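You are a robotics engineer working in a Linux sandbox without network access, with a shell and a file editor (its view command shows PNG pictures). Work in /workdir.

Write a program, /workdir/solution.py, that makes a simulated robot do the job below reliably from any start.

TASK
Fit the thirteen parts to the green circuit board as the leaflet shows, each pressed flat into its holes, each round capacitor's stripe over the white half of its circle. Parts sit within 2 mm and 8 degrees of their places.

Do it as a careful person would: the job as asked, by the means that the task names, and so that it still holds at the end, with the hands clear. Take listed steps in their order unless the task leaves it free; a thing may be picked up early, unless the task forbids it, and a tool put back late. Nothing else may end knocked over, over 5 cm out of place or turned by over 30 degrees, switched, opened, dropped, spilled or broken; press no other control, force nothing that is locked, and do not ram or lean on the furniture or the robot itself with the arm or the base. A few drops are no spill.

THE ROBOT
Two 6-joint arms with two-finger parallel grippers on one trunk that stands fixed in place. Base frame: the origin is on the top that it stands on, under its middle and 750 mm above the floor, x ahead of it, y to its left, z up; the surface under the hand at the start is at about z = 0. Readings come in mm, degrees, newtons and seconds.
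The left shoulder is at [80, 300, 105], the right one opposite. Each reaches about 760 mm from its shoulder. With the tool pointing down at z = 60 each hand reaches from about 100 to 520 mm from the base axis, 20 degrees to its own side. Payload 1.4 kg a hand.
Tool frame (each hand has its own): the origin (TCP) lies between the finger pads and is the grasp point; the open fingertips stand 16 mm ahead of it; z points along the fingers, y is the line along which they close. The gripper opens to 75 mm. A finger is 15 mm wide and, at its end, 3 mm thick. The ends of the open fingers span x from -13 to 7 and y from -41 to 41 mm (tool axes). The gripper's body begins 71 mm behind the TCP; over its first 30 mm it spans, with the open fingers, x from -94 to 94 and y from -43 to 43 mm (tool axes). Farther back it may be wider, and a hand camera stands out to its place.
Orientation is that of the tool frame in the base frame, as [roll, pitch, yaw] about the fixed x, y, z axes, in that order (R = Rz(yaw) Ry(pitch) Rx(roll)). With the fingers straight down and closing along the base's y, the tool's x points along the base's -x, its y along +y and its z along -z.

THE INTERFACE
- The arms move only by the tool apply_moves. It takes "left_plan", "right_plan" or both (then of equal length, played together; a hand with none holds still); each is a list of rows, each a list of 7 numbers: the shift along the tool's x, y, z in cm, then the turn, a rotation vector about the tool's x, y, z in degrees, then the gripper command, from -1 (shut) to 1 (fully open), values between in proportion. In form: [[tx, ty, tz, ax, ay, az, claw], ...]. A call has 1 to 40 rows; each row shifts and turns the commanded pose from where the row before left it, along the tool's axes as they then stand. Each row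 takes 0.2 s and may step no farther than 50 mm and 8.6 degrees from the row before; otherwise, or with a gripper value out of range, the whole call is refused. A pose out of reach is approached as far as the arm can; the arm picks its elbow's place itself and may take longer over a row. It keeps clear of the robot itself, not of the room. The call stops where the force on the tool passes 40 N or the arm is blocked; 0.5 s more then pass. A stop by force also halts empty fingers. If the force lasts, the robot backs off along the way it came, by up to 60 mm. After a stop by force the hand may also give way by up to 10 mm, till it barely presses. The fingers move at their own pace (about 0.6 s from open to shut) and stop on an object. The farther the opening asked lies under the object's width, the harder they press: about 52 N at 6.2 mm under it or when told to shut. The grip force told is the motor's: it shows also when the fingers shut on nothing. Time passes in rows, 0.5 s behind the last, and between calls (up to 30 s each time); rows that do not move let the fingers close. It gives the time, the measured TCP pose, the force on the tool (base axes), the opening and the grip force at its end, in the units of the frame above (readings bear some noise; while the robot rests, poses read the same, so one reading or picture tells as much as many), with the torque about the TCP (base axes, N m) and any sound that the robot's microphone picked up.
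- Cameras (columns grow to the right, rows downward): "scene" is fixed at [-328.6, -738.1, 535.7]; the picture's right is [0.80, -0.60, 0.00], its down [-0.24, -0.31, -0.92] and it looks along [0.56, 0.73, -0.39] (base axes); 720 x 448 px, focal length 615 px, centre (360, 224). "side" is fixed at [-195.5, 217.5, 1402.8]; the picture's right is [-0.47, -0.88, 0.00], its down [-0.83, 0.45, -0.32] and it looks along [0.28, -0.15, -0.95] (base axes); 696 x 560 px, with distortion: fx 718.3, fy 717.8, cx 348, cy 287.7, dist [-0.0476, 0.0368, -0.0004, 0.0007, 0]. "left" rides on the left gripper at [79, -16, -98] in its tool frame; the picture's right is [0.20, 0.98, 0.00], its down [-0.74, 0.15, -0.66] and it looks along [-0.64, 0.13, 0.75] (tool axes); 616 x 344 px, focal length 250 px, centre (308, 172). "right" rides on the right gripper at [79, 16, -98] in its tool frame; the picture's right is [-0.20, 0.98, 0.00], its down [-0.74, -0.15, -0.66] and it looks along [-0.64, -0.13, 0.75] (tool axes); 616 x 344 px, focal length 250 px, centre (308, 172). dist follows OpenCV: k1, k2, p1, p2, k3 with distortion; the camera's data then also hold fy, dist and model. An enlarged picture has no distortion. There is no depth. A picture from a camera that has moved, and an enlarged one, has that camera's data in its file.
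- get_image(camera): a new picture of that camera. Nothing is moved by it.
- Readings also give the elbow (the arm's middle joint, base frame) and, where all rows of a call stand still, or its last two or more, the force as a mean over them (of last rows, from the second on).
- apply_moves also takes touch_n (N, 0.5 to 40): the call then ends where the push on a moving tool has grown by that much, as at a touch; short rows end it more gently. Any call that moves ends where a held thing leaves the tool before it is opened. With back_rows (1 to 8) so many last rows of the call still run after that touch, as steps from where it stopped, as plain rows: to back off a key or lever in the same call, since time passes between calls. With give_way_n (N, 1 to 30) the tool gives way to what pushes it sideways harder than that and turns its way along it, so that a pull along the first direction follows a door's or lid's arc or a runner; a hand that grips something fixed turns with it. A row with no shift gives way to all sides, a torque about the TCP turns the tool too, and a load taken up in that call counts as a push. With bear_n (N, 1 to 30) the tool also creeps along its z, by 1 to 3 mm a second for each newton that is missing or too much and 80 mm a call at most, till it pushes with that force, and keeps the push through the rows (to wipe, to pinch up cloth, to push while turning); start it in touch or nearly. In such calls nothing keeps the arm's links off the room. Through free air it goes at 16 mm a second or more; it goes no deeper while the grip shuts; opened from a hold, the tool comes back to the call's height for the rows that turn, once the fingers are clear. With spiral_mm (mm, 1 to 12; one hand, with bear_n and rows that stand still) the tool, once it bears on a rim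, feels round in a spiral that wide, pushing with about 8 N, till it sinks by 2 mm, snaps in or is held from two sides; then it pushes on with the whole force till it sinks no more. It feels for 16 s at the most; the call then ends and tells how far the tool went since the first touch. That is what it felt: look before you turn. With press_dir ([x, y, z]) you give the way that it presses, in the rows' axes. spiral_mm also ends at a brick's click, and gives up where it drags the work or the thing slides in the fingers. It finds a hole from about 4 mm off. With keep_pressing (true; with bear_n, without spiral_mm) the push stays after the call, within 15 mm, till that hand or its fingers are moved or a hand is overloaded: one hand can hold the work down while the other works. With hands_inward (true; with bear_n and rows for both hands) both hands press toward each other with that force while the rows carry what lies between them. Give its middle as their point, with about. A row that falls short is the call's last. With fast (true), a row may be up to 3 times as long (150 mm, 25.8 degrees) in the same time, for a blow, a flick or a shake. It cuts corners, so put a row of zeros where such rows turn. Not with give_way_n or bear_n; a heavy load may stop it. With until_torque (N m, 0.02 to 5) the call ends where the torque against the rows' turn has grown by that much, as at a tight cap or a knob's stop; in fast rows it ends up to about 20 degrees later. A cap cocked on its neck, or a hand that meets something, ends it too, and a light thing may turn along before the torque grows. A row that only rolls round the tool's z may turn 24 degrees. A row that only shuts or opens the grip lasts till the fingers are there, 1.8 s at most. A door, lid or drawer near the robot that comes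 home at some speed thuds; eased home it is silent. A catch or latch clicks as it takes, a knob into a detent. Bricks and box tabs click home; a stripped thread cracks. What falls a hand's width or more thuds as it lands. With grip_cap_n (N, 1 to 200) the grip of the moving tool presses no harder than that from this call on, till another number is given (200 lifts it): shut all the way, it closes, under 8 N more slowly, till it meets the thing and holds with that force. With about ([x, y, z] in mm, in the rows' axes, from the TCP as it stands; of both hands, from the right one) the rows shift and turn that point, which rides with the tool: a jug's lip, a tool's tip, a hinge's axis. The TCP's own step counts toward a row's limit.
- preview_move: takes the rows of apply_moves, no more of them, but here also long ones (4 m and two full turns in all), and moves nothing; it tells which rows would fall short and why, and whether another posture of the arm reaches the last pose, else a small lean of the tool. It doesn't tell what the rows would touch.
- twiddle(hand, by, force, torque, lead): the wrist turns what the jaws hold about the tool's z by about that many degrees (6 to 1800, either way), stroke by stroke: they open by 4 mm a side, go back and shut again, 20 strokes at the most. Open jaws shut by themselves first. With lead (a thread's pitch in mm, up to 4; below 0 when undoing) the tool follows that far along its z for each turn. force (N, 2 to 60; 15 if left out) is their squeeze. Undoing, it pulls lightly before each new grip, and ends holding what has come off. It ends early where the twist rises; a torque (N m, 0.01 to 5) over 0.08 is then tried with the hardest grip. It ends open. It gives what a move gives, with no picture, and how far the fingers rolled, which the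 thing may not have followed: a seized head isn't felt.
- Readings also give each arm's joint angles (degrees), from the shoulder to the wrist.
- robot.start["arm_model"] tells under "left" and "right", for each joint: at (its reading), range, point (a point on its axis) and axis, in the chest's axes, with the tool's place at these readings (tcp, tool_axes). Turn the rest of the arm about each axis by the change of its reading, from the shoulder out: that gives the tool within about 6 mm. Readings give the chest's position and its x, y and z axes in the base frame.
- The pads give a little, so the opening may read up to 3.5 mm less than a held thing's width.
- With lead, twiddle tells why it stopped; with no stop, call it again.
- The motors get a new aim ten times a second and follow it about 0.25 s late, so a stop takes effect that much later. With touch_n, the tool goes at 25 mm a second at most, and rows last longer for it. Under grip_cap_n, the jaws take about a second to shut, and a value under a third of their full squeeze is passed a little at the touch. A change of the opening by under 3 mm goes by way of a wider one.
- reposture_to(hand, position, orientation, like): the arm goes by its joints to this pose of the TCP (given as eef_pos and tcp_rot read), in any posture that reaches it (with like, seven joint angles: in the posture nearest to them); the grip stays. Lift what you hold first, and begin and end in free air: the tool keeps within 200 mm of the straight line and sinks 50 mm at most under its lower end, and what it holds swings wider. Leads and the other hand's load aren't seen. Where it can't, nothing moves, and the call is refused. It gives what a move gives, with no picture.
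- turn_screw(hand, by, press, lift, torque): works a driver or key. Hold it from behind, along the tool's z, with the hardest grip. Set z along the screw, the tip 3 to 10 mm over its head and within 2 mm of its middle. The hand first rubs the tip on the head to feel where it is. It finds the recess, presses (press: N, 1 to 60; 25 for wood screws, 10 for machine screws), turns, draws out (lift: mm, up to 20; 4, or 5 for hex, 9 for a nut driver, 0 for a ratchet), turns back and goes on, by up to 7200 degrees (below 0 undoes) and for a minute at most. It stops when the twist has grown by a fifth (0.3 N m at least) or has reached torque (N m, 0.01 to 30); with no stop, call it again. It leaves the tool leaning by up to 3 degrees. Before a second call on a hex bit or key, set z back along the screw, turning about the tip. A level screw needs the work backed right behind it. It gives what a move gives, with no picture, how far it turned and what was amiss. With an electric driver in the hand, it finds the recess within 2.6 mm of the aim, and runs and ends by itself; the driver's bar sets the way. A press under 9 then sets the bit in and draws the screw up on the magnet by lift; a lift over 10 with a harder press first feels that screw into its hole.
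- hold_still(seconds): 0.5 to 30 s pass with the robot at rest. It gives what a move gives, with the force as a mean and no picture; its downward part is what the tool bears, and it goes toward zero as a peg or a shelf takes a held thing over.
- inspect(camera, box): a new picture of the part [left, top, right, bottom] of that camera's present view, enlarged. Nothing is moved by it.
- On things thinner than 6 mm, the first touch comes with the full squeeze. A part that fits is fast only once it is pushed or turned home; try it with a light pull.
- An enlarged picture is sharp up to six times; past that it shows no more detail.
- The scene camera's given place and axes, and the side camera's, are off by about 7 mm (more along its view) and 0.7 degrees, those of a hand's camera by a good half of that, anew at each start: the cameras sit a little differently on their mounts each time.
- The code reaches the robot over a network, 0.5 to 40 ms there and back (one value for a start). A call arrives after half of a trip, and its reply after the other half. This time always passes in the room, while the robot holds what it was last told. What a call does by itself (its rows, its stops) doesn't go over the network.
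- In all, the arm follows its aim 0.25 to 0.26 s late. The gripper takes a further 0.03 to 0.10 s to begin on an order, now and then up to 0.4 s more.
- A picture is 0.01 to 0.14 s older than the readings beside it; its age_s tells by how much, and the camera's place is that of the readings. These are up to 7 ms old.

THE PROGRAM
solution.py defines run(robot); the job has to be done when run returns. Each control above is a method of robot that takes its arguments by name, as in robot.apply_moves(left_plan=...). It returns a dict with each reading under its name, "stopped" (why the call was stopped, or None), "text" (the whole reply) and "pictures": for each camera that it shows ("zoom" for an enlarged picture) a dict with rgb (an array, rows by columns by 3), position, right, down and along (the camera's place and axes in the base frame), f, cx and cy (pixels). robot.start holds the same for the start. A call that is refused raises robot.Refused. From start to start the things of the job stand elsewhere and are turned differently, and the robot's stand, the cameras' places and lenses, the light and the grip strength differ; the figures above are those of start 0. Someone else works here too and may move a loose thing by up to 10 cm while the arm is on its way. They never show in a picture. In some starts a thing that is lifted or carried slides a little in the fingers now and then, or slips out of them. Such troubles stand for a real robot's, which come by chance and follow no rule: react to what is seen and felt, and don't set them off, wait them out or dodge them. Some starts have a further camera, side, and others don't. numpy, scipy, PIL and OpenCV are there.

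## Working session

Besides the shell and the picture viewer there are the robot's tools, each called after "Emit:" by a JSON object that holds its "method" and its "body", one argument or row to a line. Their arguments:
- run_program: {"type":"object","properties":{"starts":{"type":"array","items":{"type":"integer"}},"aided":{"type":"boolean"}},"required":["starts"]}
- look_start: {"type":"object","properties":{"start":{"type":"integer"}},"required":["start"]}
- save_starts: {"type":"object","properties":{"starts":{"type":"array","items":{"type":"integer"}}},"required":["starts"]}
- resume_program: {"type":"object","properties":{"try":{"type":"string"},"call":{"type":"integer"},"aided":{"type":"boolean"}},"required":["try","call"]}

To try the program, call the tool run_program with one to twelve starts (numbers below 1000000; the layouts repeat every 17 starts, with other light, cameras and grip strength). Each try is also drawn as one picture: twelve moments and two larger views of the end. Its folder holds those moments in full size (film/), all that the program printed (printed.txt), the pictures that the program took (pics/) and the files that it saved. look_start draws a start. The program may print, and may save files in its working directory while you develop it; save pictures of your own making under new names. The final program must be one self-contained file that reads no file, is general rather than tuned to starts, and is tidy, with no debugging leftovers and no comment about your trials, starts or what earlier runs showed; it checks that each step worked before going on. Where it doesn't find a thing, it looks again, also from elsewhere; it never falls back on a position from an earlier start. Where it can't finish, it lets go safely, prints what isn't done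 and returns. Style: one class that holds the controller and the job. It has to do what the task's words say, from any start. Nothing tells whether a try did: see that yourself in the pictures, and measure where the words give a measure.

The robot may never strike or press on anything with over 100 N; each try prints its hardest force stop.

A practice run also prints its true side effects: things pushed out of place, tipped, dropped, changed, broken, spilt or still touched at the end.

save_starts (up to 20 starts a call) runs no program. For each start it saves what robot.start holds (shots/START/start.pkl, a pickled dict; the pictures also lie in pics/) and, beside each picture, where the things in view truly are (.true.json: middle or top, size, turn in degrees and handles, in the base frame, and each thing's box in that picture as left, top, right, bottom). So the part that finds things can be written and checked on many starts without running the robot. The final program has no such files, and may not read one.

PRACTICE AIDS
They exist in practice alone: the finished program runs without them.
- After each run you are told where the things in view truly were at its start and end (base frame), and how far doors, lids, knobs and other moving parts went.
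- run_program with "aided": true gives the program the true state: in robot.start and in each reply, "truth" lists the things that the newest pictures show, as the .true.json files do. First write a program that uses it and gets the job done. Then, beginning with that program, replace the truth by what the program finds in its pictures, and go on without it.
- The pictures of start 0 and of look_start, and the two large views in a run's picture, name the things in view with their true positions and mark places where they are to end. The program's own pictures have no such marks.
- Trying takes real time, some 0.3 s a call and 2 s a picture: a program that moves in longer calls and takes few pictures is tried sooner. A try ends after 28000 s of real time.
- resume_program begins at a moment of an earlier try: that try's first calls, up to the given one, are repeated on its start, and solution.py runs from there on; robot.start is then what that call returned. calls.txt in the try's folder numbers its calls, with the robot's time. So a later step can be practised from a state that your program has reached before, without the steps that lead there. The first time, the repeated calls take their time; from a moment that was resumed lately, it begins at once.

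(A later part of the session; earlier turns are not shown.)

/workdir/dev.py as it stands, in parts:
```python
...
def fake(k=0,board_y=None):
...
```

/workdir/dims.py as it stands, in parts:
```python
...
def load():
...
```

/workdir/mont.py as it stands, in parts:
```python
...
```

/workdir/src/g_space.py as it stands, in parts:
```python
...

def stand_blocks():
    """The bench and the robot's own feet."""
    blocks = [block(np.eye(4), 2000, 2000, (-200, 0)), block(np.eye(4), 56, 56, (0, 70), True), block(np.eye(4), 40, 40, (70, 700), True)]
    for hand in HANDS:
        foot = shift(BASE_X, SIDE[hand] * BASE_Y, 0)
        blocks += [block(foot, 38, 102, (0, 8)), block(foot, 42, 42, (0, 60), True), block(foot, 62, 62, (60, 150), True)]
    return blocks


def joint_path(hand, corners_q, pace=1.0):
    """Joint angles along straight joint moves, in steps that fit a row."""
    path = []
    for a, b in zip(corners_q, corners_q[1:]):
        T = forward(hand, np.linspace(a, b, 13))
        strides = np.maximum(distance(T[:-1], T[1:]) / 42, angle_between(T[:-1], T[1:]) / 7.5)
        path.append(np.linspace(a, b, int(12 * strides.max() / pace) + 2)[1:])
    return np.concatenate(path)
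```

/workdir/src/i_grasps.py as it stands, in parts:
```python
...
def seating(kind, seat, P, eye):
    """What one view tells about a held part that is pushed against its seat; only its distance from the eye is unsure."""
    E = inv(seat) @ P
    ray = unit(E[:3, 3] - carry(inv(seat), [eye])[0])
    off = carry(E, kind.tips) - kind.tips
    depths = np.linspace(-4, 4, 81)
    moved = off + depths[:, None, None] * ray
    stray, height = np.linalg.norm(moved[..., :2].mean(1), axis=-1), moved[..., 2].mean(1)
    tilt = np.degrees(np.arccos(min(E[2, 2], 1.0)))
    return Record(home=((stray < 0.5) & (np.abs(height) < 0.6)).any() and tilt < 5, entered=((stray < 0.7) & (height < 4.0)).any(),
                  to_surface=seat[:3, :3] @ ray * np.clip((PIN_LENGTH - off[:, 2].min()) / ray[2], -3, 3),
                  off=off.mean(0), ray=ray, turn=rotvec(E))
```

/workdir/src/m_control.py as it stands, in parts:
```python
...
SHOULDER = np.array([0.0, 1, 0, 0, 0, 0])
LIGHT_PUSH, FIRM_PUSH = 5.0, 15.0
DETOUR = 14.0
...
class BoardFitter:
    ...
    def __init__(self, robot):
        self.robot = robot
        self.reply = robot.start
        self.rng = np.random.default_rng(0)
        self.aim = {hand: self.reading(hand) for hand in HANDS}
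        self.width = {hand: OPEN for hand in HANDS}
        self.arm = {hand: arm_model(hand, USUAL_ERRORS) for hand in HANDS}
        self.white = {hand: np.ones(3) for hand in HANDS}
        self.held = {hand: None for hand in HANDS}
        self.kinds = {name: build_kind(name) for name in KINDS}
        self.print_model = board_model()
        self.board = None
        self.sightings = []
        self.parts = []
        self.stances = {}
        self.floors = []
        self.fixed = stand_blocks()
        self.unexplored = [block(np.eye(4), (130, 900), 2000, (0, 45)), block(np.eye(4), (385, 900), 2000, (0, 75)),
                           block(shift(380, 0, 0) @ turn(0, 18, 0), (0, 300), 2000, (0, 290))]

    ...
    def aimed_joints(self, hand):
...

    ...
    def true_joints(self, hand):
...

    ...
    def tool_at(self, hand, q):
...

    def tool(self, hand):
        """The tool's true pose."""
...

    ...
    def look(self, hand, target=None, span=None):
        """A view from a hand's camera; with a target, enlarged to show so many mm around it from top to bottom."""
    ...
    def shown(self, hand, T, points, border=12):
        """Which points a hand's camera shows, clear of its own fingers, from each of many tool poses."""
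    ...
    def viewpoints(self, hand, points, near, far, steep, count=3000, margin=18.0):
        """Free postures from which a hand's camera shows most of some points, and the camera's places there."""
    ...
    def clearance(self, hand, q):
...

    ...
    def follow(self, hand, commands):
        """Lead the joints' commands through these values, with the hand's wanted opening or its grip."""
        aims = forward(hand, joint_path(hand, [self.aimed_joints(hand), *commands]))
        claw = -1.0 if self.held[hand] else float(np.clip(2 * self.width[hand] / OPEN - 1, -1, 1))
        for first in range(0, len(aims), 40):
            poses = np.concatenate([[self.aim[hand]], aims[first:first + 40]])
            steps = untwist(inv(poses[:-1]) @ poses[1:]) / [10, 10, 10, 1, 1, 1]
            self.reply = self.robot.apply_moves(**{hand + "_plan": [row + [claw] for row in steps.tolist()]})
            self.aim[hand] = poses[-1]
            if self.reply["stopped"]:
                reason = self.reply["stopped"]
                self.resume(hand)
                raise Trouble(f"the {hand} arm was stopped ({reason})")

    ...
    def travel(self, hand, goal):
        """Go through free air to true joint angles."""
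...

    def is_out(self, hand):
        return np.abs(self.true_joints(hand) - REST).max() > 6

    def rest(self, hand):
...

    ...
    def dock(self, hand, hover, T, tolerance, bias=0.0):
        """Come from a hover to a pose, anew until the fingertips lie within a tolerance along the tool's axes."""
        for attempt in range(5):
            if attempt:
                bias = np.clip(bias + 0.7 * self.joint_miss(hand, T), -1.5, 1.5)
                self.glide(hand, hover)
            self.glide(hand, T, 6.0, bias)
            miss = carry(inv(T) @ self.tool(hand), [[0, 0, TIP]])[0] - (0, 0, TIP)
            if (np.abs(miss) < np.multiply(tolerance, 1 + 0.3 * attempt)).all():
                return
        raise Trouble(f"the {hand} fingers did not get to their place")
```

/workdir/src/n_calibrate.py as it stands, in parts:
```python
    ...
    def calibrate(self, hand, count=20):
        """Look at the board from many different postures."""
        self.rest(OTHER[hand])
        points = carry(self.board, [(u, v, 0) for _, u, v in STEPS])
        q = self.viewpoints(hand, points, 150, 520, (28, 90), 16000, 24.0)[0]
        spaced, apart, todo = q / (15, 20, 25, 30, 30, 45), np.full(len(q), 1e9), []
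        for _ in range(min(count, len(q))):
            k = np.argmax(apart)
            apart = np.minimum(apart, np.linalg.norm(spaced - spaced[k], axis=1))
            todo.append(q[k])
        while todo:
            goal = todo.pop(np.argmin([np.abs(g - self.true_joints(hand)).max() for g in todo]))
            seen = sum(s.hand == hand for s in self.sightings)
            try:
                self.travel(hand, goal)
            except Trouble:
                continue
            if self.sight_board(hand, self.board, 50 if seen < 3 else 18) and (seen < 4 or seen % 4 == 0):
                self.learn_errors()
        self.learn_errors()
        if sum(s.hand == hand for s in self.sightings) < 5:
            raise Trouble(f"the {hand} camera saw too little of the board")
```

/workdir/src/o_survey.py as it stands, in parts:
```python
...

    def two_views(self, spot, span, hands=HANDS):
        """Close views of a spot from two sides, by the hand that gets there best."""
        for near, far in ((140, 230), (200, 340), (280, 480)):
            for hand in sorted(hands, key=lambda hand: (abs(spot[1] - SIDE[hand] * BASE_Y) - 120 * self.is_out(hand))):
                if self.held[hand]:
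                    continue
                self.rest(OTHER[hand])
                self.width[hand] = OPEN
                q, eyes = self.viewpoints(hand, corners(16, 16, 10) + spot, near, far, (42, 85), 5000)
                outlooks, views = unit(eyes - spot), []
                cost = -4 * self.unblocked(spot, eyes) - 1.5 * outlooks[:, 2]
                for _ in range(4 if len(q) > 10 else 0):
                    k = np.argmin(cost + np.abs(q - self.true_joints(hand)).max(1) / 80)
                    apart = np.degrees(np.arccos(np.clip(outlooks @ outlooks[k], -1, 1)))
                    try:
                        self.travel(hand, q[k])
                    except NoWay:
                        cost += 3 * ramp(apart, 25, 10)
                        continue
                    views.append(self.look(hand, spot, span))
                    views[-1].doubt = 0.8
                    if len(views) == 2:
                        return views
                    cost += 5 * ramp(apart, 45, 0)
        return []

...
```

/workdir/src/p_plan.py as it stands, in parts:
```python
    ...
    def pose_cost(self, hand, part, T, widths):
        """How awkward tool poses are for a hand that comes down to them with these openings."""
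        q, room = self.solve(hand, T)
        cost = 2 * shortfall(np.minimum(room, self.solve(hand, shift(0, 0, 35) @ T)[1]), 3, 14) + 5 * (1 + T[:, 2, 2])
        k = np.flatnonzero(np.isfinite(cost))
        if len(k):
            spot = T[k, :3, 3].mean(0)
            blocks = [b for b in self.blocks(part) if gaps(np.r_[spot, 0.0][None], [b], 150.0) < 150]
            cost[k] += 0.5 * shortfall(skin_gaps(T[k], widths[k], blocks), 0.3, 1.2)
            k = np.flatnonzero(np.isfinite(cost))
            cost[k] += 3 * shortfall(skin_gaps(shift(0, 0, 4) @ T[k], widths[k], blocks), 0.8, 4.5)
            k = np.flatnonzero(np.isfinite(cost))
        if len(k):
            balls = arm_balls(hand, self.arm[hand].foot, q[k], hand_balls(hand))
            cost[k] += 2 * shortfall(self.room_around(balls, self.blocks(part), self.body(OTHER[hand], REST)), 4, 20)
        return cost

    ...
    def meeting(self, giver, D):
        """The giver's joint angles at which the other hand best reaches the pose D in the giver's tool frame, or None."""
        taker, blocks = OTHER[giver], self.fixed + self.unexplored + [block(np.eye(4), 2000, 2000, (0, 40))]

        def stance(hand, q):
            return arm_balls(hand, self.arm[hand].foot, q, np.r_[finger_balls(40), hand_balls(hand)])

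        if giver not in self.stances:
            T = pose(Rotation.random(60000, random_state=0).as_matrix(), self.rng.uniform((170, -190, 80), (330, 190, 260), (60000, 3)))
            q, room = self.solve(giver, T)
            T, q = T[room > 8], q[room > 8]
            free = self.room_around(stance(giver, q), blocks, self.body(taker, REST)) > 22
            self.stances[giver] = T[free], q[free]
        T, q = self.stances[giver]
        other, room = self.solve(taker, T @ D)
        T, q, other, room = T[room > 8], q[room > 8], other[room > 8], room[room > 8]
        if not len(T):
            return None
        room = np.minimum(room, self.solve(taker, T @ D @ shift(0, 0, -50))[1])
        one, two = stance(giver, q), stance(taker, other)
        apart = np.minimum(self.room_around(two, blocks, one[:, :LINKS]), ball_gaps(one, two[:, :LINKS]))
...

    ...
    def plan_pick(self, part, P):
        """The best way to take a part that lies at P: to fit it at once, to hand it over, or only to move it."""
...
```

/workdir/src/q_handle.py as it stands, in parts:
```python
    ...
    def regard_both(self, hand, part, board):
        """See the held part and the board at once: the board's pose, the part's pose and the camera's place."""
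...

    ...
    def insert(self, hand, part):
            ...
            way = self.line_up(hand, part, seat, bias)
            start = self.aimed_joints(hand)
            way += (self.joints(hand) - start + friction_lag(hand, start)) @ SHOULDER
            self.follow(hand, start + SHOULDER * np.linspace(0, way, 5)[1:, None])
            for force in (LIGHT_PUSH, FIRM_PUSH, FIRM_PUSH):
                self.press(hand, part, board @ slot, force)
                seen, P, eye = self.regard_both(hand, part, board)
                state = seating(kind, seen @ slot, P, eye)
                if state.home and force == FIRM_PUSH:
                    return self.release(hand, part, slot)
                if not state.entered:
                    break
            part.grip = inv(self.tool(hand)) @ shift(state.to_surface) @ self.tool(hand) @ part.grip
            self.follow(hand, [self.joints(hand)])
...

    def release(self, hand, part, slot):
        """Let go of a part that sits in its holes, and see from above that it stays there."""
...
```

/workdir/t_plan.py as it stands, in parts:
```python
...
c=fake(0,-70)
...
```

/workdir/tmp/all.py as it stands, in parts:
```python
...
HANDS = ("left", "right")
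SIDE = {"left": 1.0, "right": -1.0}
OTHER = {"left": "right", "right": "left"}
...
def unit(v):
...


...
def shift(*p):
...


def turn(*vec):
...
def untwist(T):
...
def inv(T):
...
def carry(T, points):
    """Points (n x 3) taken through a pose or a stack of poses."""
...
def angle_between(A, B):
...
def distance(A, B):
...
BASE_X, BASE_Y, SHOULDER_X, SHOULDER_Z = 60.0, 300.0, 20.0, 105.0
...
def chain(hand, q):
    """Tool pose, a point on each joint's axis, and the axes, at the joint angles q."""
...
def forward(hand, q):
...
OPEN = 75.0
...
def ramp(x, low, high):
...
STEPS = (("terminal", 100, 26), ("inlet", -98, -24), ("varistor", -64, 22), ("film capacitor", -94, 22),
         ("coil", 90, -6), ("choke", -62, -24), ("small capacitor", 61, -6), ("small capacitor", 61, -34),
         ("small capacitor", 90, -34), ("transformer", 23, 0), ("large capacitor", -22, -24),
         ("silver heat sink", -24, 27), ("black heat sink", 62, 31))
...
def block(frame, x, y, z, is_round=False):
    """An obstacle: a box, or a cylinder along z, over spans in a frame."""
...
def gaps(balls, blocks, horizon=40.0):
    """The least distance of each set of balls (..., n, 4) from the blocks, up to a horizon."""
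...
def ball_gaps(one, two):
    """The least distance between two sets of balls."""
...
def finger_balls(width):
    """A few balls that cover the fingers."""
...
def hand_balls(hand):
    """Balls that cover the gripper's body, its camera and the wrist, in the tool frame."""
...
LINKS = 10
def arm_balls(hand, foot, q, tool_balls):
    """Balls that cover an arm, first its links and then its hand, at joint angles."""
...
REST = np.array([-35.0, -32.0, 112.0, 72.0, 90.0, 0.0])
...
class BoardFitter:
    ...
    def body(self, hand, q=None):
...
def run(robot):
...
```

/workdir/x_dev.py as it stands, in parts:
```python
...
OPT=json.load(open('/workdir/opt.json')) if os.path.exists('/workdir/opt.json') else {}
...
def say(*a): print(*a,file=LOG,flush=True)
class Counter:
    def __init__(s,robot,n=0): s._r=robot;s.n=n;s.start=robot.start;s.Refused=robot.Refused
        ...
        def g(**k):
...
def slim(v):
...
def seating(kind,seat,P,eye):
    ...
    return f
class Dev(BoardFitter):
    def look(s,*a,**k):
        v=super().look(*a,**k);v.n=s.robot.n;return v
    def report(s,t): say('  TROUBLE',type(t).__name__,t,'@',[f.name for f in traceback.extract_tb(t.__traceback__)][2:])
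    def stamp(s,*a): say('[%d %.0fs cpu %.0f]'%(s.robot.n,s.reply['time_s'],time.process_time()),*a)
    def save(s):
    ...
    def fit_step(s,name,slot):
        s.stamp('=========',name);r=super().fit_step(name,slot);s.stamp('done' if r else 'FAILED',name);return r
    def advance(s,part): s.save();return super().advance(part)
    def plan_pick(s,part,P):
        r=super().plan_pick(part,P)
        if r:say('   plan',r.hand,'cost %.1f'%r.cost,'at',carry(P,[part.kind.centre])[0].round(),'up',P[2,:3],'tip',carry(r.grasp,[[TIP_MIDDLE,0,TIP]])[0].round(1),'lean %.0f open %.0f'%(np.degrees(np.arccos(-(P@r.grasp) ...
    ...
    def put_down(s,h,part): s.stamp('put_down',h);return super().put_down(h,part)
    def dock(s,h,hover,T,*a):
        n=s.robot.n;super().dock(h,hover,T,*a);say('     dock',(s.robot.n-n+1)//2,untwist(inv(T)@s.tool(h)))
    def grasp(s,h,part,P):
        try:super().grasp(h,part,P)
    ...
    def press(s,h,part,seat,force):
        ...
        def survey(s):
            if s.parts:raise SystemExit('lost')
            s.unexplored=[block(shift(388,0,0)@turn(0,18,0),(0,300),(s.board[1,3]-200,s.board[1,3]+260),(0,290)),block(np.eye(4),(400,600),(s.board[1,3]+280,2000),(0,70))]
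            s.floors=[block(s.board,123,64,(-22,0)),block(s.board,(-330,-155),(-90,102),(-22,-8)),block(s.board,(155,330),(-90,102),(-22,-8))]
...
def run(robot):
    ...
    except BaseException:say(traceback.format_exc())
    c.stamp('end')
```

View /workdir/tmp/body.png

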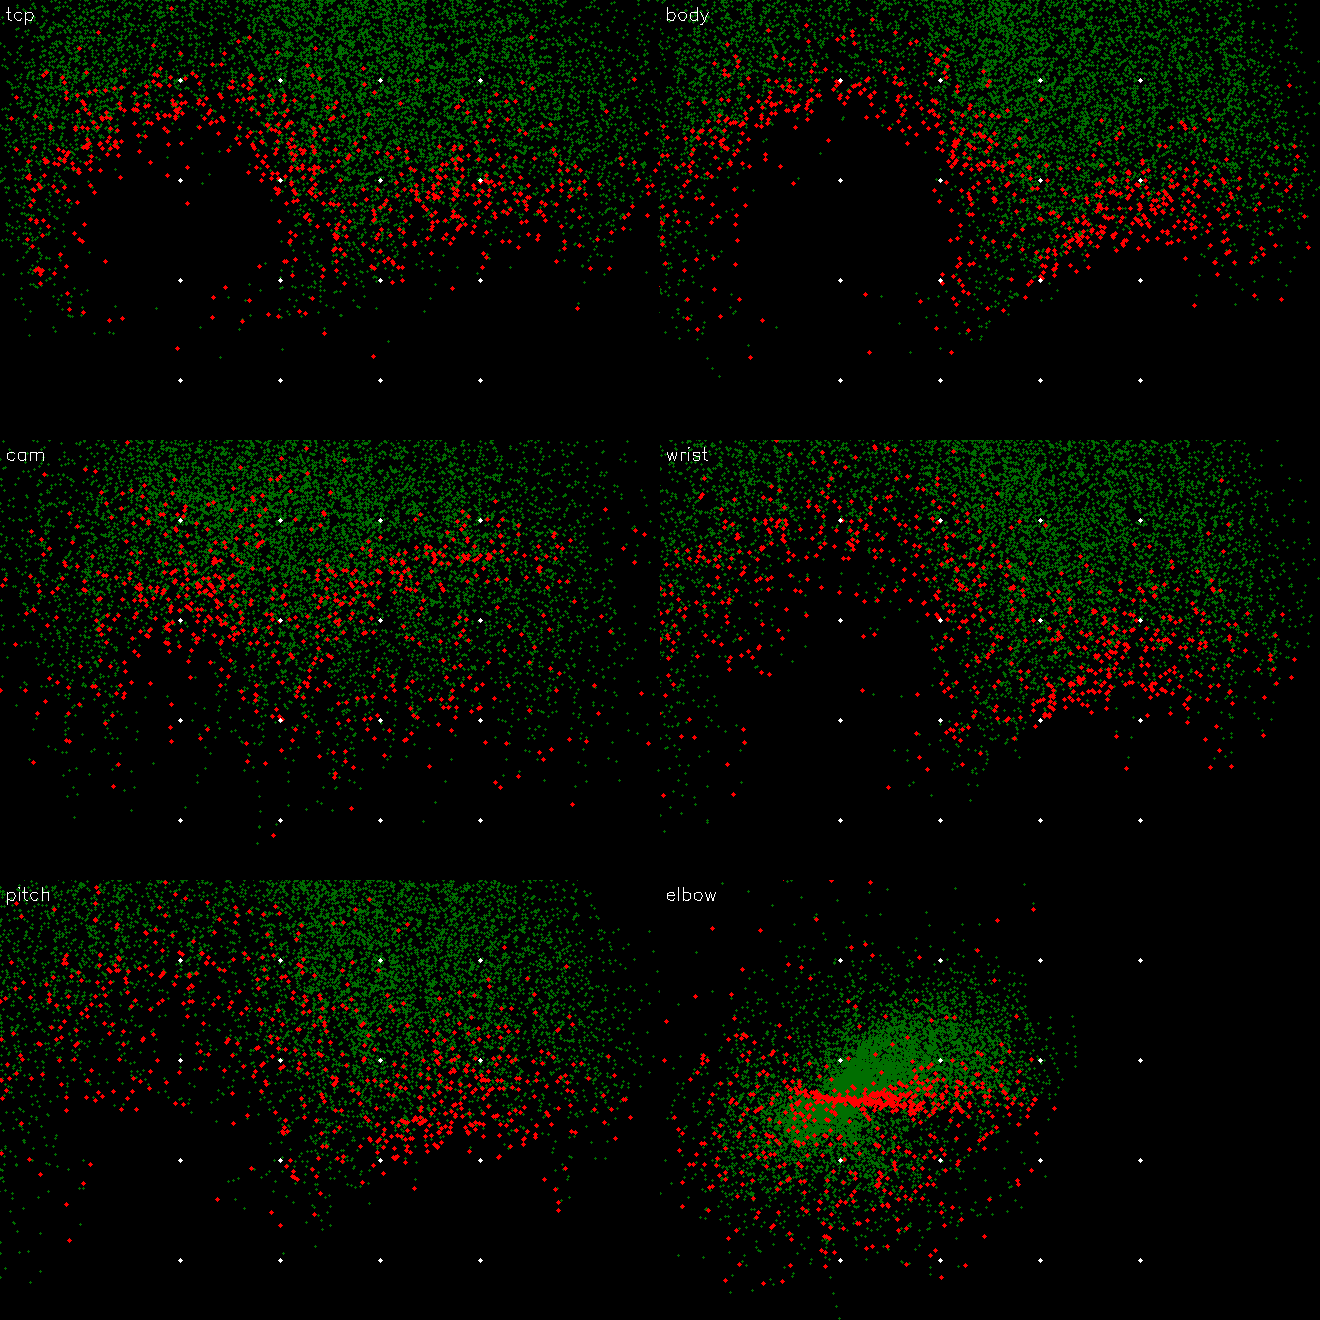

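```bash
cd /workdir && export OMP_NUM_THREADS=1 && cat > t_body3.py <<'EOF'
from dev import *
from scipy.optimize import minimize
free,hit=pickle.load(open('tmp/body.pkl','rb'))
# all as left arm
qf=np.array([q for h,q in free]);qh=np.array([q for h,q,_ in hit]);qb=np.array([q for h,_,q in hit])
Tf=forward('left',qf);b=carry(Tf,[[-44,0,-80]])[:,0];near=np.minimum(np.hypot(b[:,0]-60,b[:,1]-300)-60,np.hypot(b[:,0],b[:,1]))<160
rng=np.random.default_rng(int(sys.argv[1]));k=rng.choice(np.flatnonzero(near),2500,replace=False)
q=np.r_[qh,qb,qf[k]];y=np.r_[-np.ones(len(qh)),np.ones(len(qb)+len(k))];w=np.r_[np.ones(len(qh))*1.5,np.ones(len(qb)),np.ones(len(k))*.7]
T,pts,_=chain('left',q);R,p=T[:,:3,:3],T[:,:3,3]
A=np.array([(0,0,-10,35),(-44,0,-60,50),(-44,0,-110,50),(-44,0,-166,45),(-20,30,-50,30),(-20,-30,-50,30)][:int(sys.argv[2])],float)+rng.normal(size=(int(sys.argv[2]),4))*3
B=np.array([(60,300,30,60),(60,240,10,40),(60,360,10,40),(60,300,100,70),(0,0,30,50),(0,0,110,40),(-20,0,190,40),(-40,0,270,40),(-60,0,350,40)],float)+rng.normal(size=(9,4))*3
def model(x,soft):
    a,b=x[:A.size].reshape(-1,4),x[A.size:].reshape(-1,4);c=np.einsum('nij,kj->nki',R,a[:,:3])+p[:,None];d=c[:,:,None]-b[:,:3];n=np.linalg.norm(d,axis=-1);g=n-a[:,3,None]-b[:,3]
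    m=g.min((1,2));e=np.exp(-(g-m[:,None,None])/soft);e/=e.sum((1,2),keepdims=True);return m,e,d/n[...,None]
def loss(x,soft,sc):
    m,e,u=model(x,soft);z=-y*m/sc;l=np.logaddexp(0,z);f=(w*np.log1p(l/2)*2).sum();dl=w/(1+l/2)*(-y/sc)/(1+np.exp(-z));E=e*dl[:,None,None]
    ga=np.c_[np.einsum('nij,nki->kj',R,(E[...,None]*u).sum(2)),-E.sum((0,2))];gb=np.c_[-(E[...,None]*u).sum((0,1)),-E.sum((0,1))]
    return f+1e-3*((x-x0)**2).sum(),np.r_[ga.ravel(),gb.ravel()]+2e-3*(x-x0)
x0=np.r_[A.ravel(),B.ravel()];x=x0
for soft,sc in((4,12),(1,6),(.3,3),(.1,2)):
    r=minimize(loss,x,args=(soft,sc),jac=True,method='L-BFGS-B',options=dict(maxiter=150));x=r.x
m,e,_=model(x,.1);print(r.fun,'hit',np.percentile(m[y<0],[5,50,80,90,95,99]),'free',np.percentile(m[y>0],[.5,1,5,10]))
print(np.c_[x[:A.size].reshape(-1,4),e[y<0].sum((0,2))].round());print(np.c_[x[A.size:].reshape(-1,4),e[y<0].sum((0,1))].round())
bad=np.flatnonzero((y<0)&(m>8));print(len(bad));print(np.c_[q[bad],p[bad],m[bad]][:15].round())
EOF
python3 t_body3.py 0 4 & python3 t_body3.py 1 6 > tmp/o2; wait; cat tmp/o2
```

```text
1894.848629388542 hit [-19.93  -1.72  11.11  29.1   39.36  56.86] free [-23.19 -17.06  -6.34  -0.74]
[[ -16.   -0.  -27.   37.  177.]
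 [ -25.   -2.  -77.   60.  400.]
 [ -58.   24. -103.   40.   78.]
 [ -31.  -13. -168.   17.    8.]]
[[ 48. 297.  32.  46.   0.]
 [ 64. 213.  35.  45.  69.]
 [ 71. 384.  44.  42.  65.]
 [ 60. 299.  95.  80. 257.]
 [ 27. -29.  53.  35.  79.]
 [ 13.  12.  84.  33.  98.]
 [-65.  -4. 175.  70.  94.]
 [-50.   9. 260.  24.   1.]
 [-71.  -4. 355.  26.   0.]]
163
[[   2.  -13.  134.   66.  153.   22.  204.  437.  129.   59.]
 [ -38.  -17.  138.   53.   91.  -13.  182.  414.   41.   44.]
 [  87.   25.   85.   63.  101.   30.   94.  -73.   74.   29.]
 [ -56.  -19.  134.   70.   94.  -62.   96.  442.   69.    9.]
 [ -76.  -21.  144.   40.   60.   -9.  183.  464.   46.   40.]
 [  82.  -27.  132.   70.   54.  -37.    3.  157.  106.   34.]
 [  93.   25.  122.   70.  138. -102.  200.   62.   44.    8.]
 [  50.  -46.  132.   75.   84.  -12.  123.  214.  123.    9.]
 [  86.    6.  103.   41.  105.   36.  109.  -88.  122.   47.]
 [  76.    6.  118.   51.  105.   71.  131.   20.   36.   32.]
 [ 103.  -12.  129.   55.  113.   -2.   79.   93.   73.    9.]
 [  56.  -53.  142.   52.   53.  -39.   90.  116.  135.   38.]
 [  55.  -27.  136.   62.   77.  -27.  134.  167.   72.   28.]
 [-107.  -18.  133.   63.   91.   -6.   10.  444.   67.   32.]
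 [  74.   36.  119.  -35.   52.  101.   64. -211.   38.   58.]]
1339.5443620526485 hit [-19.87  -2.88   2.69   6.92  10.78  56.19] free [-18.04 -14.94  -4.75  -0.72]
[[  85.  -18. -100.    9.  142.]
 [ -33.   -0.  -70.   62.  259.]
 [ -60.   11. -112.   43.   38.]
 [ -41.   18. -186.   28.   16.]
 [ -20.   -0.  -34.   46.  172.]
 [  -5.  -40.  -60.   18.   35.]]
[[ 61. 284.  52.  51.   4.]
 [ 64. 223.  37.  47.  85.]
 [ 74. 382.  47.  36.  59.]
 [ 57. 301. 107.  73. 243.]
 [ -8.  -4.  42.  66. 142.]
 [-14.  -3. 146.  26.  67.]
 [-60.  16. 177.  52.  56.]
 [-31. -19. 232.  20.   6.]
 [-71.  12. 344.  21.   1.]]
62
[[ -10.  -40.  142.   68.   79.  108.  227.  255.   92.   12.]
 [ -56.  -19.  134.   70.   94.  -62.   96.  442.   69.    9.]
 [ 103.  -12.  129.   55.  113.   -2.   79.   93.   73.    9.]
 [  74.   36.  119.  -35.   52.  101.   64. -211.   38.   75.]
 [  93.   40.   84.   47.  132.  -37.  168. -127.   37.   55.]
 [  95.    6.  130.   73.  148.   76.  164.  137.   64.   14.]
 [ -54.   14.  144.   72.   53.   98.  226.  299.   36.    8.]
 [  -5.   -3.  132.   70.  101.   -2.  170.  343.   51.    9.]
 [  65.   42.  112.  -31.   36.   55.  117. -187.   12.   44.]
 [  64.  -36.  140.   69.  101.   84.  110.  167.   72.    9.]
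 [  96.    8.  131.   67.  150.  -27.  195.  116.  114.   13.]
 [-133.  -25.  141.   64.   83.   70.   12.  441.   55.   14.]
 [ -83.  -19.  133.   68.   94.   41.   92.  439.   69.   12.]
 [ -60.   -4.  130.   72.  112.  -15.   58.  443.   73.    9.]
 [  11.  -30.  131.   82.   67.   -9.  132.  225.  118.    8.]]
```

```bash
cd /workdir && export OMP_NUM_THREADS=1 && cat > t_body4.py <<'EOF'
from dev import *
from scipy.optimize import least_squares
free,hit=pickle.load(open('tmp/body.pkl','rb'))
qf=np.array([q for h,q in free]);qh=np.array([q for h,q,_ in hit]);qb=np.array([q for h,_,q in hit])
ok=np.abs(qh-qb).max(1)<8;qh=qh[ok];qb=qb[ok];print(ok.mean())
Tf=forward('left',qf);b=carry(Tf,[[-44,0,-80]])[:,0];near=np.minimum(np.hypot(b[:,0]-60,b[:,1]-300)-60,np.hypot(b[:,0],b[:,1]))<160
rng=np.random.default_rng(0);k=rng.choice(np.flatnonzero(near),1200,replace=False)
q=np.r_[qh,qb,qf[k]];y=np.r_[-np.ones(len(qh)),np.ones(len(qb)+len(k))]
T,pts,_=chain('left',q)
def sd(P,F,half):
    o=np.abs((P-F[...,None,:3,3])@F[...,:3,:3])-half;return np.linalg.norm(np.maximum(o,0),axis=-1)+np.minimum(o.max(-1),0)
def caps(P,a,b):
    d=b-a;t=np.clip(((P-a[...,None,:])*d[...,None,:]).sum(-1)/(d*d).sum(-1)[...,None],0,1);return np.linalg.norm(P-a[...,None,:]-t[...,None]*d[...,None,:],axis=-1)
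mode=sys.argv[1]
if mode=='a':
    A=np.array([(85,-18,-100,22),(-20,0,-34,40),(-44,0,-80,55),(-44,0,-120,40),(-44,0,-166,40),(0,0,0,25),(-44,30,-70,30),(20,-10,-115,20)],float)
    mk=lambda a:a.reshape(-1,4)
else:
    A=np.array([85,-18,-100,22, -80,0,40,-100,-20,10, -44,0,-140,40, -44,0,-170,40, 0,0,0,25],float)
    def mk(a):
        g=np.stack(np.meshgrid(np.linspace(a[4],a[5],3),np.linspace(-a[6],a[6],3),np.linspace(a[7],a[8],3)),-1).reshape(-1,3)
        return np.r_[[a[:4]],np.c_[g,np.full(len(g),a[9])],a[10:].reshape(-1,4)]
B=np.array([60,30,100,50,10, 60,100,70, 0,40,66, -5,100,-60,350,30, 45,40],float)
def parts(x):
    a=mk(x[:A.size]);b=x[A.size:];P=carry(T,a[:,:3]);r=a[:,3]
    return np.stack([sd(P,shift(b[0],300,0),b[1:4])-b[4],np.linalg.norm(P-(b[5],300,b[6]),axis=-1)-b[7],np.linalg.norm(P-(b[8],0,b[9]),axis=-1)-b[10],
      caps(P,np.array([b[11],0,b[12]]),np.array([b[13],0,b[14]]))-b[15],caps(P,pts[:,1],pts[:,2])-b[16]],-1)-r[:,None]
x0=np.r_[A.ravel(),B];x=x0
def res(x,sc):
    m=parts(x).min((1,2));return np.r_[np.sqrt(np.log1p(np.logaddexp(0,-y*m/sc))+1e-9),.02*(x-x0)]
for sc in(10,4,2):x=least_squares(res,x,args=(sc,),max_nfev=14,diff_step=None,x_scale=10).x
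G=parts(x);m=G.min((1,2));print((res(x,2)**2).sum(),'hit',np.percentile(m[y<0],[5,50,80,90,95,99]),'free',np.percentile(m[y>0],[.5,1,5,10]))
print(x[:A.size].round(),x[A.size:].round());print(np.bincount(G[y<0].min(1).argmin(1)),np.bincount(G[y<0].min(2).argmin(1)))
bad=np.flatnonzero((y<0)&(m>10));print(len(bad));print(np.c_[q[bad],T[bad,:3,3],m[bad],G[bad].min(1).argmin(1)][:12].round())
EOF
python3 t_body4.py a & python3 t_body4.py b > tmp/o2; wait; cat tmp/o2
```

```text
1.0
708.4420678426753 hit [-13.79  -1.69   3.58   7.34  15.59  54.72] free [-22.36 -16.81  -2.87  -0.19]
[  90.  -21. -109.   14.  -22.   -1.  -58.   65.  -74.  -45.  -60.   23.  -54.    8. -131.   44.  -48.   25. -183.   42.   -3.   36.    1.   16.  -69.   45.  -61.   26.   19.   -9. -113.   17.] [  63.   13.   90.   49.   15.   59.  101.   62.  -19.   29.   67.   12.   80. -100.  332.   17.   35.   40.]
[127 194  96 175  71] [152 253  93   9  21  70  65]
50
[[ -56.  -19.  134.   70.   94.  -62.   96.  442.   69.   22.    0.]
 [  77.    7.  127.   74.   82.  -78.  112.  162.   28.   12.    0.]
 [  74.   36.  119.  -35.   52.  101.   64. -211.   38.   79.    2.]
 [  83.   15.  102.   56.   81.  -26.   91.  -23.   57.   12.    3.]
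 [  93.   40.   84.   47.  132.  -37.  168. -127.   37.   66.    2.]
 [  95.    6.  130.   73.  148.   76.  164.  137.   64.   27.    0.]
 [  65.   42.  112.  -31.   36.   55.  117. -187.   12.   48.    2.]
 [  96.    8.  131.   67.  150.  -27.  195.  116.  114.   12.    3.]
 [ -77.   -7.  132.   68.   93.  -30.   60.  436.   51.   10.    0.]
 [ 105.  -11.  119.   76.  106.   88.   12.  105.   99.   22.    3.]
 [ -60.   -4.  130.   72.  112.  -15.   58.  443.   73.   16.    4.]
 [ 100.    8.  116.    3.  115.  -34.   73. -153.  120.   24.    3.]]
1.0
701.4077877293078 hit [-12.04  -1.56   3.23   8.03  14.43  55.7 ] free [-21.21 -13.34  -2.97  -0.17]
[  90.  -21. -108.   12.  -76.   -0.   48.  -56.  -53.   16.  -45.   -1. -167.   36.  -59.   51. -179.   20.  -18.    0.  -19.   41.] [  64.   16.  104.   45.   14.   59.   98.   66.  -19.   30.   69.    4.   81. -103.  332.   23.   37.   40.]
[118 203 103 165  74] [159  19   0  77   4   0  15  12   0  57   0   0  20   0   0   0   0   0   0   6   0  51   5   0   5  20   0  60  15  16 122]
52
[[ -56.  -19.  134.   70.   94.  -62.   96.  442.   69.   12.    0.]
 [  74.   36.  119.  -35.   52.  101.   64. -211.   38.   82.    2.]
 [  83.   15.  102.   56.   81.  -26.   91.  -23.   57.   14.    2.]
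 [  93.   40.   84.   47.  132.  -37.  168. -127.   37.   70.    2.]
 [  95.    6.  130.   73.  148.   76.  164.  137.   64.   17.    0.]
 [  65.   42.  112.  -31.   36.   55.  117. -187.   12.   48.    2.]
 [  64.  -36.  140.   69.  101.   84.  110.  167.   72.   11.    1.]
 [  96.    8.  131.   67.  150.  -27.  195.  116.  114.   28.    3.]
 [ -61.  -28.  137.   68.   90.   22.  133.  394.   72.   18.    0.]
 [-133.  -25.  141.   64.   83.   70.   12.  441.   55.   13.    0.]
 [ 105.  -11.  119.   76.  106.   88.   12.  105.   99.   20.    3.]
 [ -83.  -19.  133.   68.   94.   41.   92.  439.   69.   13.    0.]]
```

```bash
cd /workdir && export OMP_NUM_THREADS=1 && cat > t_body5.py <<'EOF'
from dev import *
from scipy.optimize import least_squares
free,hit=pickle.load(open('tmp/body.pkl','rb'))
qf=np.array([q for h,q in free]);qh=np.array([q for h,q,_ in hit]);qb=np.array([q for h,_,q in hit])
Tf=forward('left',qf);b=carry(Tf,[[-44,0,-80]])[:,0];near=np.minimum(np.hypot(b[:,0]-60,b[:,1]-300)-60,np.hypot(b[:,0],b[:,1]))<160
rng=np.random.default_rng(0);k=rng.choice(np.flatnonzero(near),1200,replace=False)
q=np.r_[qh,qb,qf[k]];y=np.r_[-np.ones(len(qh)),np.ones(len(qb)+len(k))]
balls=arm_balls('left',np.eye(4),q,np.r_[finger_balls(37),hand_balls('left')] if sys.argv[1]=='a' else np.r_[finger_balls(37),hand_balls('left'),[(x,y,-56,16) for x in(-76,-38,0) for y in(-48,48)]])
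def G(x):
    bl=[[block(shift(60,s*300,0),x[0],x[1],(0,x[2])) for s in(1,-1)],[block(shift(60,s*300,0),x[3],x[3],(0,x[4]),True) for s in(1,-1)],[block(shift(x[5],0,0),x[6],x[6],(0,x[7]),True)],[block(shift(x[8],0,80)@turn(0,x[9],0),x[10],x[10],(0,600),True)]]
    return np.stack([gaps(balls[:,3:],b,80.) for b in bl]+[ball_gaps(balls[:,:3],balls[:,LINKS:])+x[11]],1).astype(float)
x0=np.array([40,120,60,70,160,-10,65,90,0,-22,35,10.]);x=x0
def res(x,sc):return np.r_[np.sqrt(np.log1p(np.logaddexp(0,-y*G(x).min(1)/sc))*np.where(y<0,2,1)+1e-9),.02*(x-x0)]
for sc in(8,3):x=least_squares(lambda d,sc:res(x+d,sc),np.zeros(len(x)),jac=lambda d,sc:np.array([res(x+d+e,sc)-res(x+d-e,sc) for e in np.eye(len(x))*.3]).T/.6,args=(sc,),max_nfev=14).x+x
g=G(x);m=g.min(1);print((res(x,3)**2).sum(),x.round(),'hit',np.percentile(m[y<0],[5,50,80,90,95,99]),'free',np.percentile(m[y>0],[.5,1,5,10]),np.bincount(g[y<0].argmin(1)))
for j in range(5):
    kk=(g.argmin(1)==j);print(j,np.percentile(m[kk&(y<0)],[10,50,90,97]))
t=arm_balls('left',np.eye(4),np.array([[59.22,-23.31,147.38,56.29,90.06,81.18],[45,-23.31,147.38,56.29,90.06,81.18],[70,-22.34,150.36,49.38,99.67,-99.84],REST]),np.r_[finger_balls(37),hand_balls('left')]);balls=t;print(G(x))
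EOF
python3 t_body5.py a & python3 t_body5.py b > tmp/o2; wait; cat tmp/o2
```

```text
1122.4367378079144 [ 40. 119.  57.  76. 128. -20.  73.  70.   7. -27.  33.  13.] hit [-22.2   -5.11   1.37   5.52   8.15  16.9 ] free [-23.8  -19.66 -13.24  -8.29] [132 231  93 162  45]
0 [-15.37  -5.64   3.91   7.24]
1 [-21.66  -4.92   5.67  11.55]
2 [-14.37  -3.67   4.4   10.85]
3 [-20.12  -7.32   5.12  11.78]
4 [-11.62  -4.52   9.93  14.22]
[[-12.15  24.82  45.14  57.47  89.49]
 [  3.18  24.82  61.79  74.75  89.49]
 [-18.57  26.04  80.    80.    90.45]
 [ 80.    80.    80.    80.    56.02]]
1012.9247817686539 [ 35. 119.  58.  64. 135. -29.  72.  72.   9. -26.  25.  13.] hit [-17.79  -4.96   0.5    4.24   8.65  17.27] free [-20.72 -16.49  -9.17  -5.37] [127 236  77 175  48]
0 [-14.61  -4.73   3.6    7.49]
1 [-15.38  -5.12   3.15   7.69]
2 [-12.27  -4.76   8.84  13.69]
3 [-14.82  -5.6    2.84  16.85]
4 [-11.83  -4.42   9.4   14.33]
[[-13.11  36.68  47.29  64.37  89.19]
 [  7.11  36.68  66.92  80.    89.19]
 [-19.21  37.9   80.    80.    90.15]
 [ 80.    80.    80.    80.    55.72]]
```

```bash
cd /workdir && export OMP_NUM_THREADS=1 && python3 - <<'EOF'
p='/workdir/src/g_space.py';s=open(p).read()
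a=s.index('def stand_blocks');b=s.index('def joint_path')
s=s[:a]+'''def stand_blocks():
    """The bench, and the room round the trunk and the arms' feet that the robot keeps its hands out of."""
    blocks = [block(np.eye(4), 2000, 2000, (-200, 0)), block(shift(-18, 0, 0), 73, 73, (0, 72), True),
              block(shift(7, 0, 80) @ turn(0, -26, 0), 35, 35, (-20, 700), True)]
    for hand in HANDS:
        foot = shift(BASE_X, SIDE[hand] * BASE_Y, 0)
        blocks += [block(foot, 40, 119, (0, 57)), block(foot, 76, 76, (0, 135), True)]
    return blocks


'''+s[b:]
open(p,'w').write(s)

p='/workdir/src/m_control.py';s=open(p).read()
s=s.replace('''            self.aim[hand] = poses[-1]
''','''            self.aim[hand] = poses[-1]
            self.snaps += "snap" in str(self.reply.get("heard"))
''')
s=s.replace("        self.stances = {}\n","        self.stances = {}\n        self.snaps = 0\n        self.failures = []\n")
s=s.replace('''    def is_out(self, hand):''','''    def tour(self, hand, postures):
        """Go to each of some postures that has a free way, the nearest first, and yield there."""
        todo = list(postures)
        if todo:
            self.rest(OTHER[hand])
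        while todo:
            try:
                self.travel(hand, todo.pop(np.argmin(np.abs(todo - self.true_joints(hand)).max(1))))
            except NoWay:
                continue
            yield

    def is_out(self, hand):''')
s=s.replace('''            if (np.abs(miss) < np.multiply(tolerance, 1 + 0.3 * attempt)).all():
                return
        raise''','''            if (np.abs(miss) < np.multiply(tolerance, 1 + 0.3 * attempt)).all():
                return
            if np.linalg.norm(miss) > 7 - attempt:
                break
        self.failures.append((hand, T))
        self.glide(hand, hover)
        raise''')
open(p,'w').write(s)

p='/workdir/src/n_calibrate.py';s=open(p).read()
s=s.replace('''        while todo:
            goal = todo.pop(np.argmin([np.abs(g - self.true_joints(hand)).max() for g in todo]))
            seen = sum(s.hand == hand for s in self.sightings)
            try:
                self.travel(hand, goal)
            except Trouble:
                continue
''','''        for _ in self.tour(hand, todo):
            seen = sum(s.hand == hand for s in self.sightings)
''')
open(p,'w').write(s)

p='/workdir/src/p_plan.py';s=open(p).read()
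s=s.replace('''        k = np.flatnonzero(np.isfinite(cost))
        if len(k):
            spot''','''        for failed in (P for by, P in self.failures if by == hand):
            cost += 4 * ramp(distance(T, failed), 25, 3) * ramp(angle_between(T, failed), 40, 5)
        k = np.flatnonzero(np.isfinite(cost))
        if len(k):
            spot''')
s=s.replace("taker, blocks = OTHER[giver], self.fixed + self.unexplored +","taker, blocks = OTHER[giver], self.fixed + self.unexplored +")
open(p,'w').write(s)

p='/workdir/src/q_handle.py';s=open(p).read()
s=s.replace('''            start = self.aimed_joints(hand)
''','''            start, snaps = self.aimed_joints(hand), self.snaps
''')
s=s.replace('''            for force in (LIGHT_PUSH, FIRM_PUSH, FIRM_PUSH):
                self.press(hand, part, board @ slot, force)
                seen, P, eye = self.regard_both(hand, part, board)
                state = seating(kind, seen @ slot, P, eye)
                if state.home and force == FIRM_PUSH:
                    return self.release(hand, part, slot)
                if not state.entered:
                    break
''','''            for force in PUSHES:
                self.press(hand, part, board @ slot, force)
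                seen, P, eye = self.regard_both(hand, part, board)
                state = seating(kind, seen @ slot, P, eye)
                snapped = self.snaps > snaps
                if (snapped and force > PUSHES[0]) or (state.home and force == PUSHES[-1]):
                    return self.release(hand, part, slot)
                if not (state.entered or snapped) or (force > PUSHES[0] and not state.deep):
                    break
''')
open(p,'w').write(s)
p='/workdir/src/m_control.py';s=open(p).read()
s=s.replace("LIGHT_PUSH, FIRM_PUSH = 5.0, 15.0","PUSHES = (5.0, 14.0, 23.0)")
open(p,'w').write(s)
p='/workdir/src/i_grasps.py';s=open(p).read()
s=s.replace("entered=((stray < 0.7) & (height < 4.0)).any(),","entered=((stray < 0.7) & (height < 4.0)).any(),\n                  deep=((stray < 0.7) & (height < 2.0)).any(),")
open(p,'w').write(s)

p='/workdir/src/o_survey.py';s=open(p).read()
s=s.replace('''    def two_views(''','''    def scan(self, spots, count):
        """Whole pictures from above that between them show each of some spots from several places."""
        for hand in HANDS:
            self.rest(hand)
        hands, postures, eyes, worth = [], [], [], []
        for hand in (hand for hand in HANDS if not self.held[hand]):
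            self.width[hand] = OPEN
            q, places = (np.concatenate(a) for a in zip(*(self.viewpoints(hand, [spot], 230, 380, (60, 90), 300)
                                                          for spot in self.rng.choice(spots, 40))))
            rays = spots - places[:, None]
            steep = ramp(-unit(rays)[..., 2], 0.6, 0.9) * ramp(np.linalg.norm(rays, axis=-1), 600, 350)
            hands += [hand] * len(q)
            postures += list(q)
            eyes += list(places)
            worth += list(steep * self.shown(hand, self.tool_at(hand, q), spots, 6))
        need, fresh, chosen, views = np.ones(len(spots)), np.ones(len(eyes)), [], []
        for _ in range(min(count, len(eyes))):
            k = np.argmax(fresh * (worth @ need))
            need *= 1 - 0.6 * worth[k]
            fresh *= ramp(np.linalg.norm(eyes - eyes[k], axis=1), 10, 130)
            chosen.append(k)
        for hand in HANDS:
            views += [self.look(hand) for _ in self.tour(hand, [postures[k] for k in chosen if hands[k] == hand])]
        return views

    def bench_spots(self):
        x, y = np.meshgrid(np.arange(0, 521, 40), self.board[1, 3] + np.arange(-480, 481, 40))
        return np.c_[x.ravel(), y.ravel(), np.zeros(x.size)]

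    def two_views(''')
open(p,'w').write(s)

p='/workdir/x_dev.py';s=open(p).read()
s=s.replace("            if s.parts:raise SystemExit('lost')\n","""            if s.parts:raise Skip()
            vs=s.scan(s.bench_spots(),16);pickle.dump([slim(v) for v in vs],open('scan.pkl','wb'));s.save();s.stamp('scanned')
""")
s=s.replace("class Counter:","class Skip(Exception):pass\nclass Counter:")
s=s.replace("s.stamp('=========',name);r=super().fit_step(name,slot);s.stamp('done' if r else 'FAILED',name);return r","""s.stamp('=========',name);s.troubles=0;s.t0=s.reply['time_s']
        if s.reply['time_s']>OPT.get('limit',1e9):raise SystemExit('time')
        try:r=super().fit_step(name,slot)
        except Skip:
            r=False
            for h in HANDS:
                if s.held[h]:s.put_down(h,s.held[h])
        s.stamp('done' if r else 'FAILED',name);return r""")
s=s.replace("def advance(s,part): s.save();return super().advance(part)","""def advance(s,part):
        if s.troubles>=OPT.get('troubles',99) or s.reply['time_s']-s.t0>OPT.get('step_limit',1e9):raise Skip()
        s.save();return super().advance(part)""")
s=s.replace("def report(s,t): say(","def report(s,t): s.troubles+=1;say(")
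s=s.replace("class Dev(BoardFitter):\n","class Dev(BoardFitter):\n    troubles=0;t0=0\n")
s=s.replace("n=s.robot.n;super().dock(h,hover,T,*a);say(","n=s.robot.n;s.docking=T\n        try:super().dock(h,hover,T,*a)\n        finally:s.docking=None\n        say(")
s=s.replace("    def grasp(s,h,part,P):","""    docking=None
    def glide(s,h,T,*a):
        super().glide(h,T,*a)
        if s.docking is T:say('       land',untwist(inv(T)@s.tool(h)),'room %.0f'%s.clearance(h,s.true_joints(h)),'F',s.reply[h+'_wrist_force'])
    def grasp(s,h,part,P):""")
s=s.replace("        say('     dock',(s.robot.n-n+1)//2,untwist(inv(T)@s.tool(h)))\n","")
s=s.replace("    c.stamp('end')","    import resource;c.stamp('end','rss',resource.getrusage(resource.RUSAGE_SELF).ru_maxrss//1000)")
open(p,'w').write(s)
EOF
cat > t_mem.py <<'EOF'
from dev import *
import resource
rss=lambda:resource.getrusage(resource.RUSAGE_SELF).ru_maxrss//1000
c=fake(0,-70);print(rss())
c.travel=lambda *a:None;c.look=lambda h:h
t=time.time();print(c.scan(c.bench_spots(),16),rss(),time.time()-t)
c.unexplored=[block(shift(385,0,0)@turn(0,18,0),(0,300),2000,(0,290))]
for name in('transformer','large capacitor'):
    kind=c.kinds[name];part=Record(kind=kind,slot=shift(23,0,0),block=None);t=time.time();print(c.plan_pick(part,shift(150,-40,0)@kind.rests[0]).cost,rss(),time.time()-t)
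EOF
python3 t_mem.py; free -m
```

```text
90
['left', 'left', 'left', 'left', 'left', 'left', 'left', 'right', 'right', 'right', 'right', 'right', 'right', 'right', 'right', 'right'] 188 0.3233146667480469
3.6199094158256564 343 9.591873168945312
2.712565603550097 343 5.500668287277222
               total        used        free      shared  buff/cache   available
Mem:            3984         392        3496          13         322        3592
Swap:              0           0           0
```

```bash
cd /workdir && export OMP_NUM_THREADS=1 && cat > t_prof.py <<'EOF'
from dev import *
import cProfile,pstats,tracemalloc
c=fake(0,-70)
c.unexplored=[block(shift(385,0,0)@turn(0,18,0),(0,300),2000,(0,290))]
def go():
  for name in('transformer','large capacitor'):
    kind=c.kinds[name];part=Record(kind=kind,slot=shift(23,0,0),block=None);t=time.time();print(c.plan_pick(part,shift(150,-40,0)@kind.rests[0]).cost,time.time()-t)
cProfile.run('go()','tmp/prof');pstats.Stats('tmp/prof').sort_stats('cumtime').print_stats(16)
tracemalloc.start();c.stances={}
def wrapm(n,g):
    f=g[n] if isinstance(g,dict) else getattr(g,n)
    def w(*a,**k):
        b=tracemalloc.get_traced_memory()[0];tracemalloc.reset_peak();r=f(*a,**k);p=(tracemalloc.get_traced_memory()[1]-b)/1e6;PK[n]=max(PK.get(n,0),p);return r
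    g.__setitem__(n,w) if isinstance(g,dict) else setattr(g,n,w)
PK={}
for n in('pad_cover','skin_gaps','hand_gaps','ball_gaps','gaps','grasps','hidden','arm_balls','inverse','rough_scores'):wrapm(n,globals())
go();c.travel=lambda *a:None;c.look=lambda h:h;c.scan(c.bench_spots(),16);c.viewpoints('left',carry(c.board,[(u,v,0) for _,u,v in STEPS]),150,520,(28,90),16000,24.0);print(PK)
EOF
python3 t_prof.py | cut -c1-170 | grep -v "^$"
```

```text
3.6199094158256564 10.175152063369751
2.712565603550097 5.5875818729400635
Wed Dec 23 03:05:30 2026    tmp/prof
         204035 function calls in 15.763 seconds
   Ordered by: cumulative time
   List reduced from 229 to 16 due to restriction <16>
   ncalls  tottime  percall  cumtime  percall filename:lineno(function)
        1    0.000    0.000   15.763   15.763 {built-in method builtins.exec}
        1    0.000    0.000   15.763   15.763 <string>:1(<module>)
        1    0.000    0.000   15.763   15.763 /workdir/t_prof.py:5(go)
        2    0.001    0.000   15.763    7.881 /workdir/tmp/all.py:1739(plan_pick)
        2    0.001    0.000   15.236    7.618 /workdir/tmp/all.py:1723(plan_handover)
      140    0.310    0.002   14.700    0.105 /workdir/tmp/all.py:1684(pair_cost)
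      945    4.143    0.004   14.309    0.015 /workdir/tmp/all.py:1153(hand_gaps)
     1890    8.677    0.005    8.677    0.005 {method 'reduceat' of 'numpy.ufunc' objects}
     3069    0.806    0.000    0.823    0.000 /workdir/tmp/all.py:69(carry)
      977    0.558    0.001    0.686    0.001 /workdir/tmp/all.py:950(ball_gaps)
       14    0.005    0.000    0.549    0.039 /workdir/tmp/all.py:1636(pose_cost)
        4    0.002    0.000    0.477    0.119 /workdir/tmp/all.py:1655(pick_grasps)
       24    0.003    0.000    0.385    0.016 /workdir/tmp/all.py:1145(skin_gaps)
       12    0.001    0.000    0.382    0.032 /workdir/tmp/all.py:1662(<genexpr>)
        2    0.005    0.003    0.341    0.171 /workdir/tmp/all.py:1698(meeting)
       15    0.001    0.000    0.336    0.022 /workdir/tmp/all.py:1350(room_around)
3.6199094158256564 8.952048540115356
2.712565603550097 5.160336494445801
{}
```

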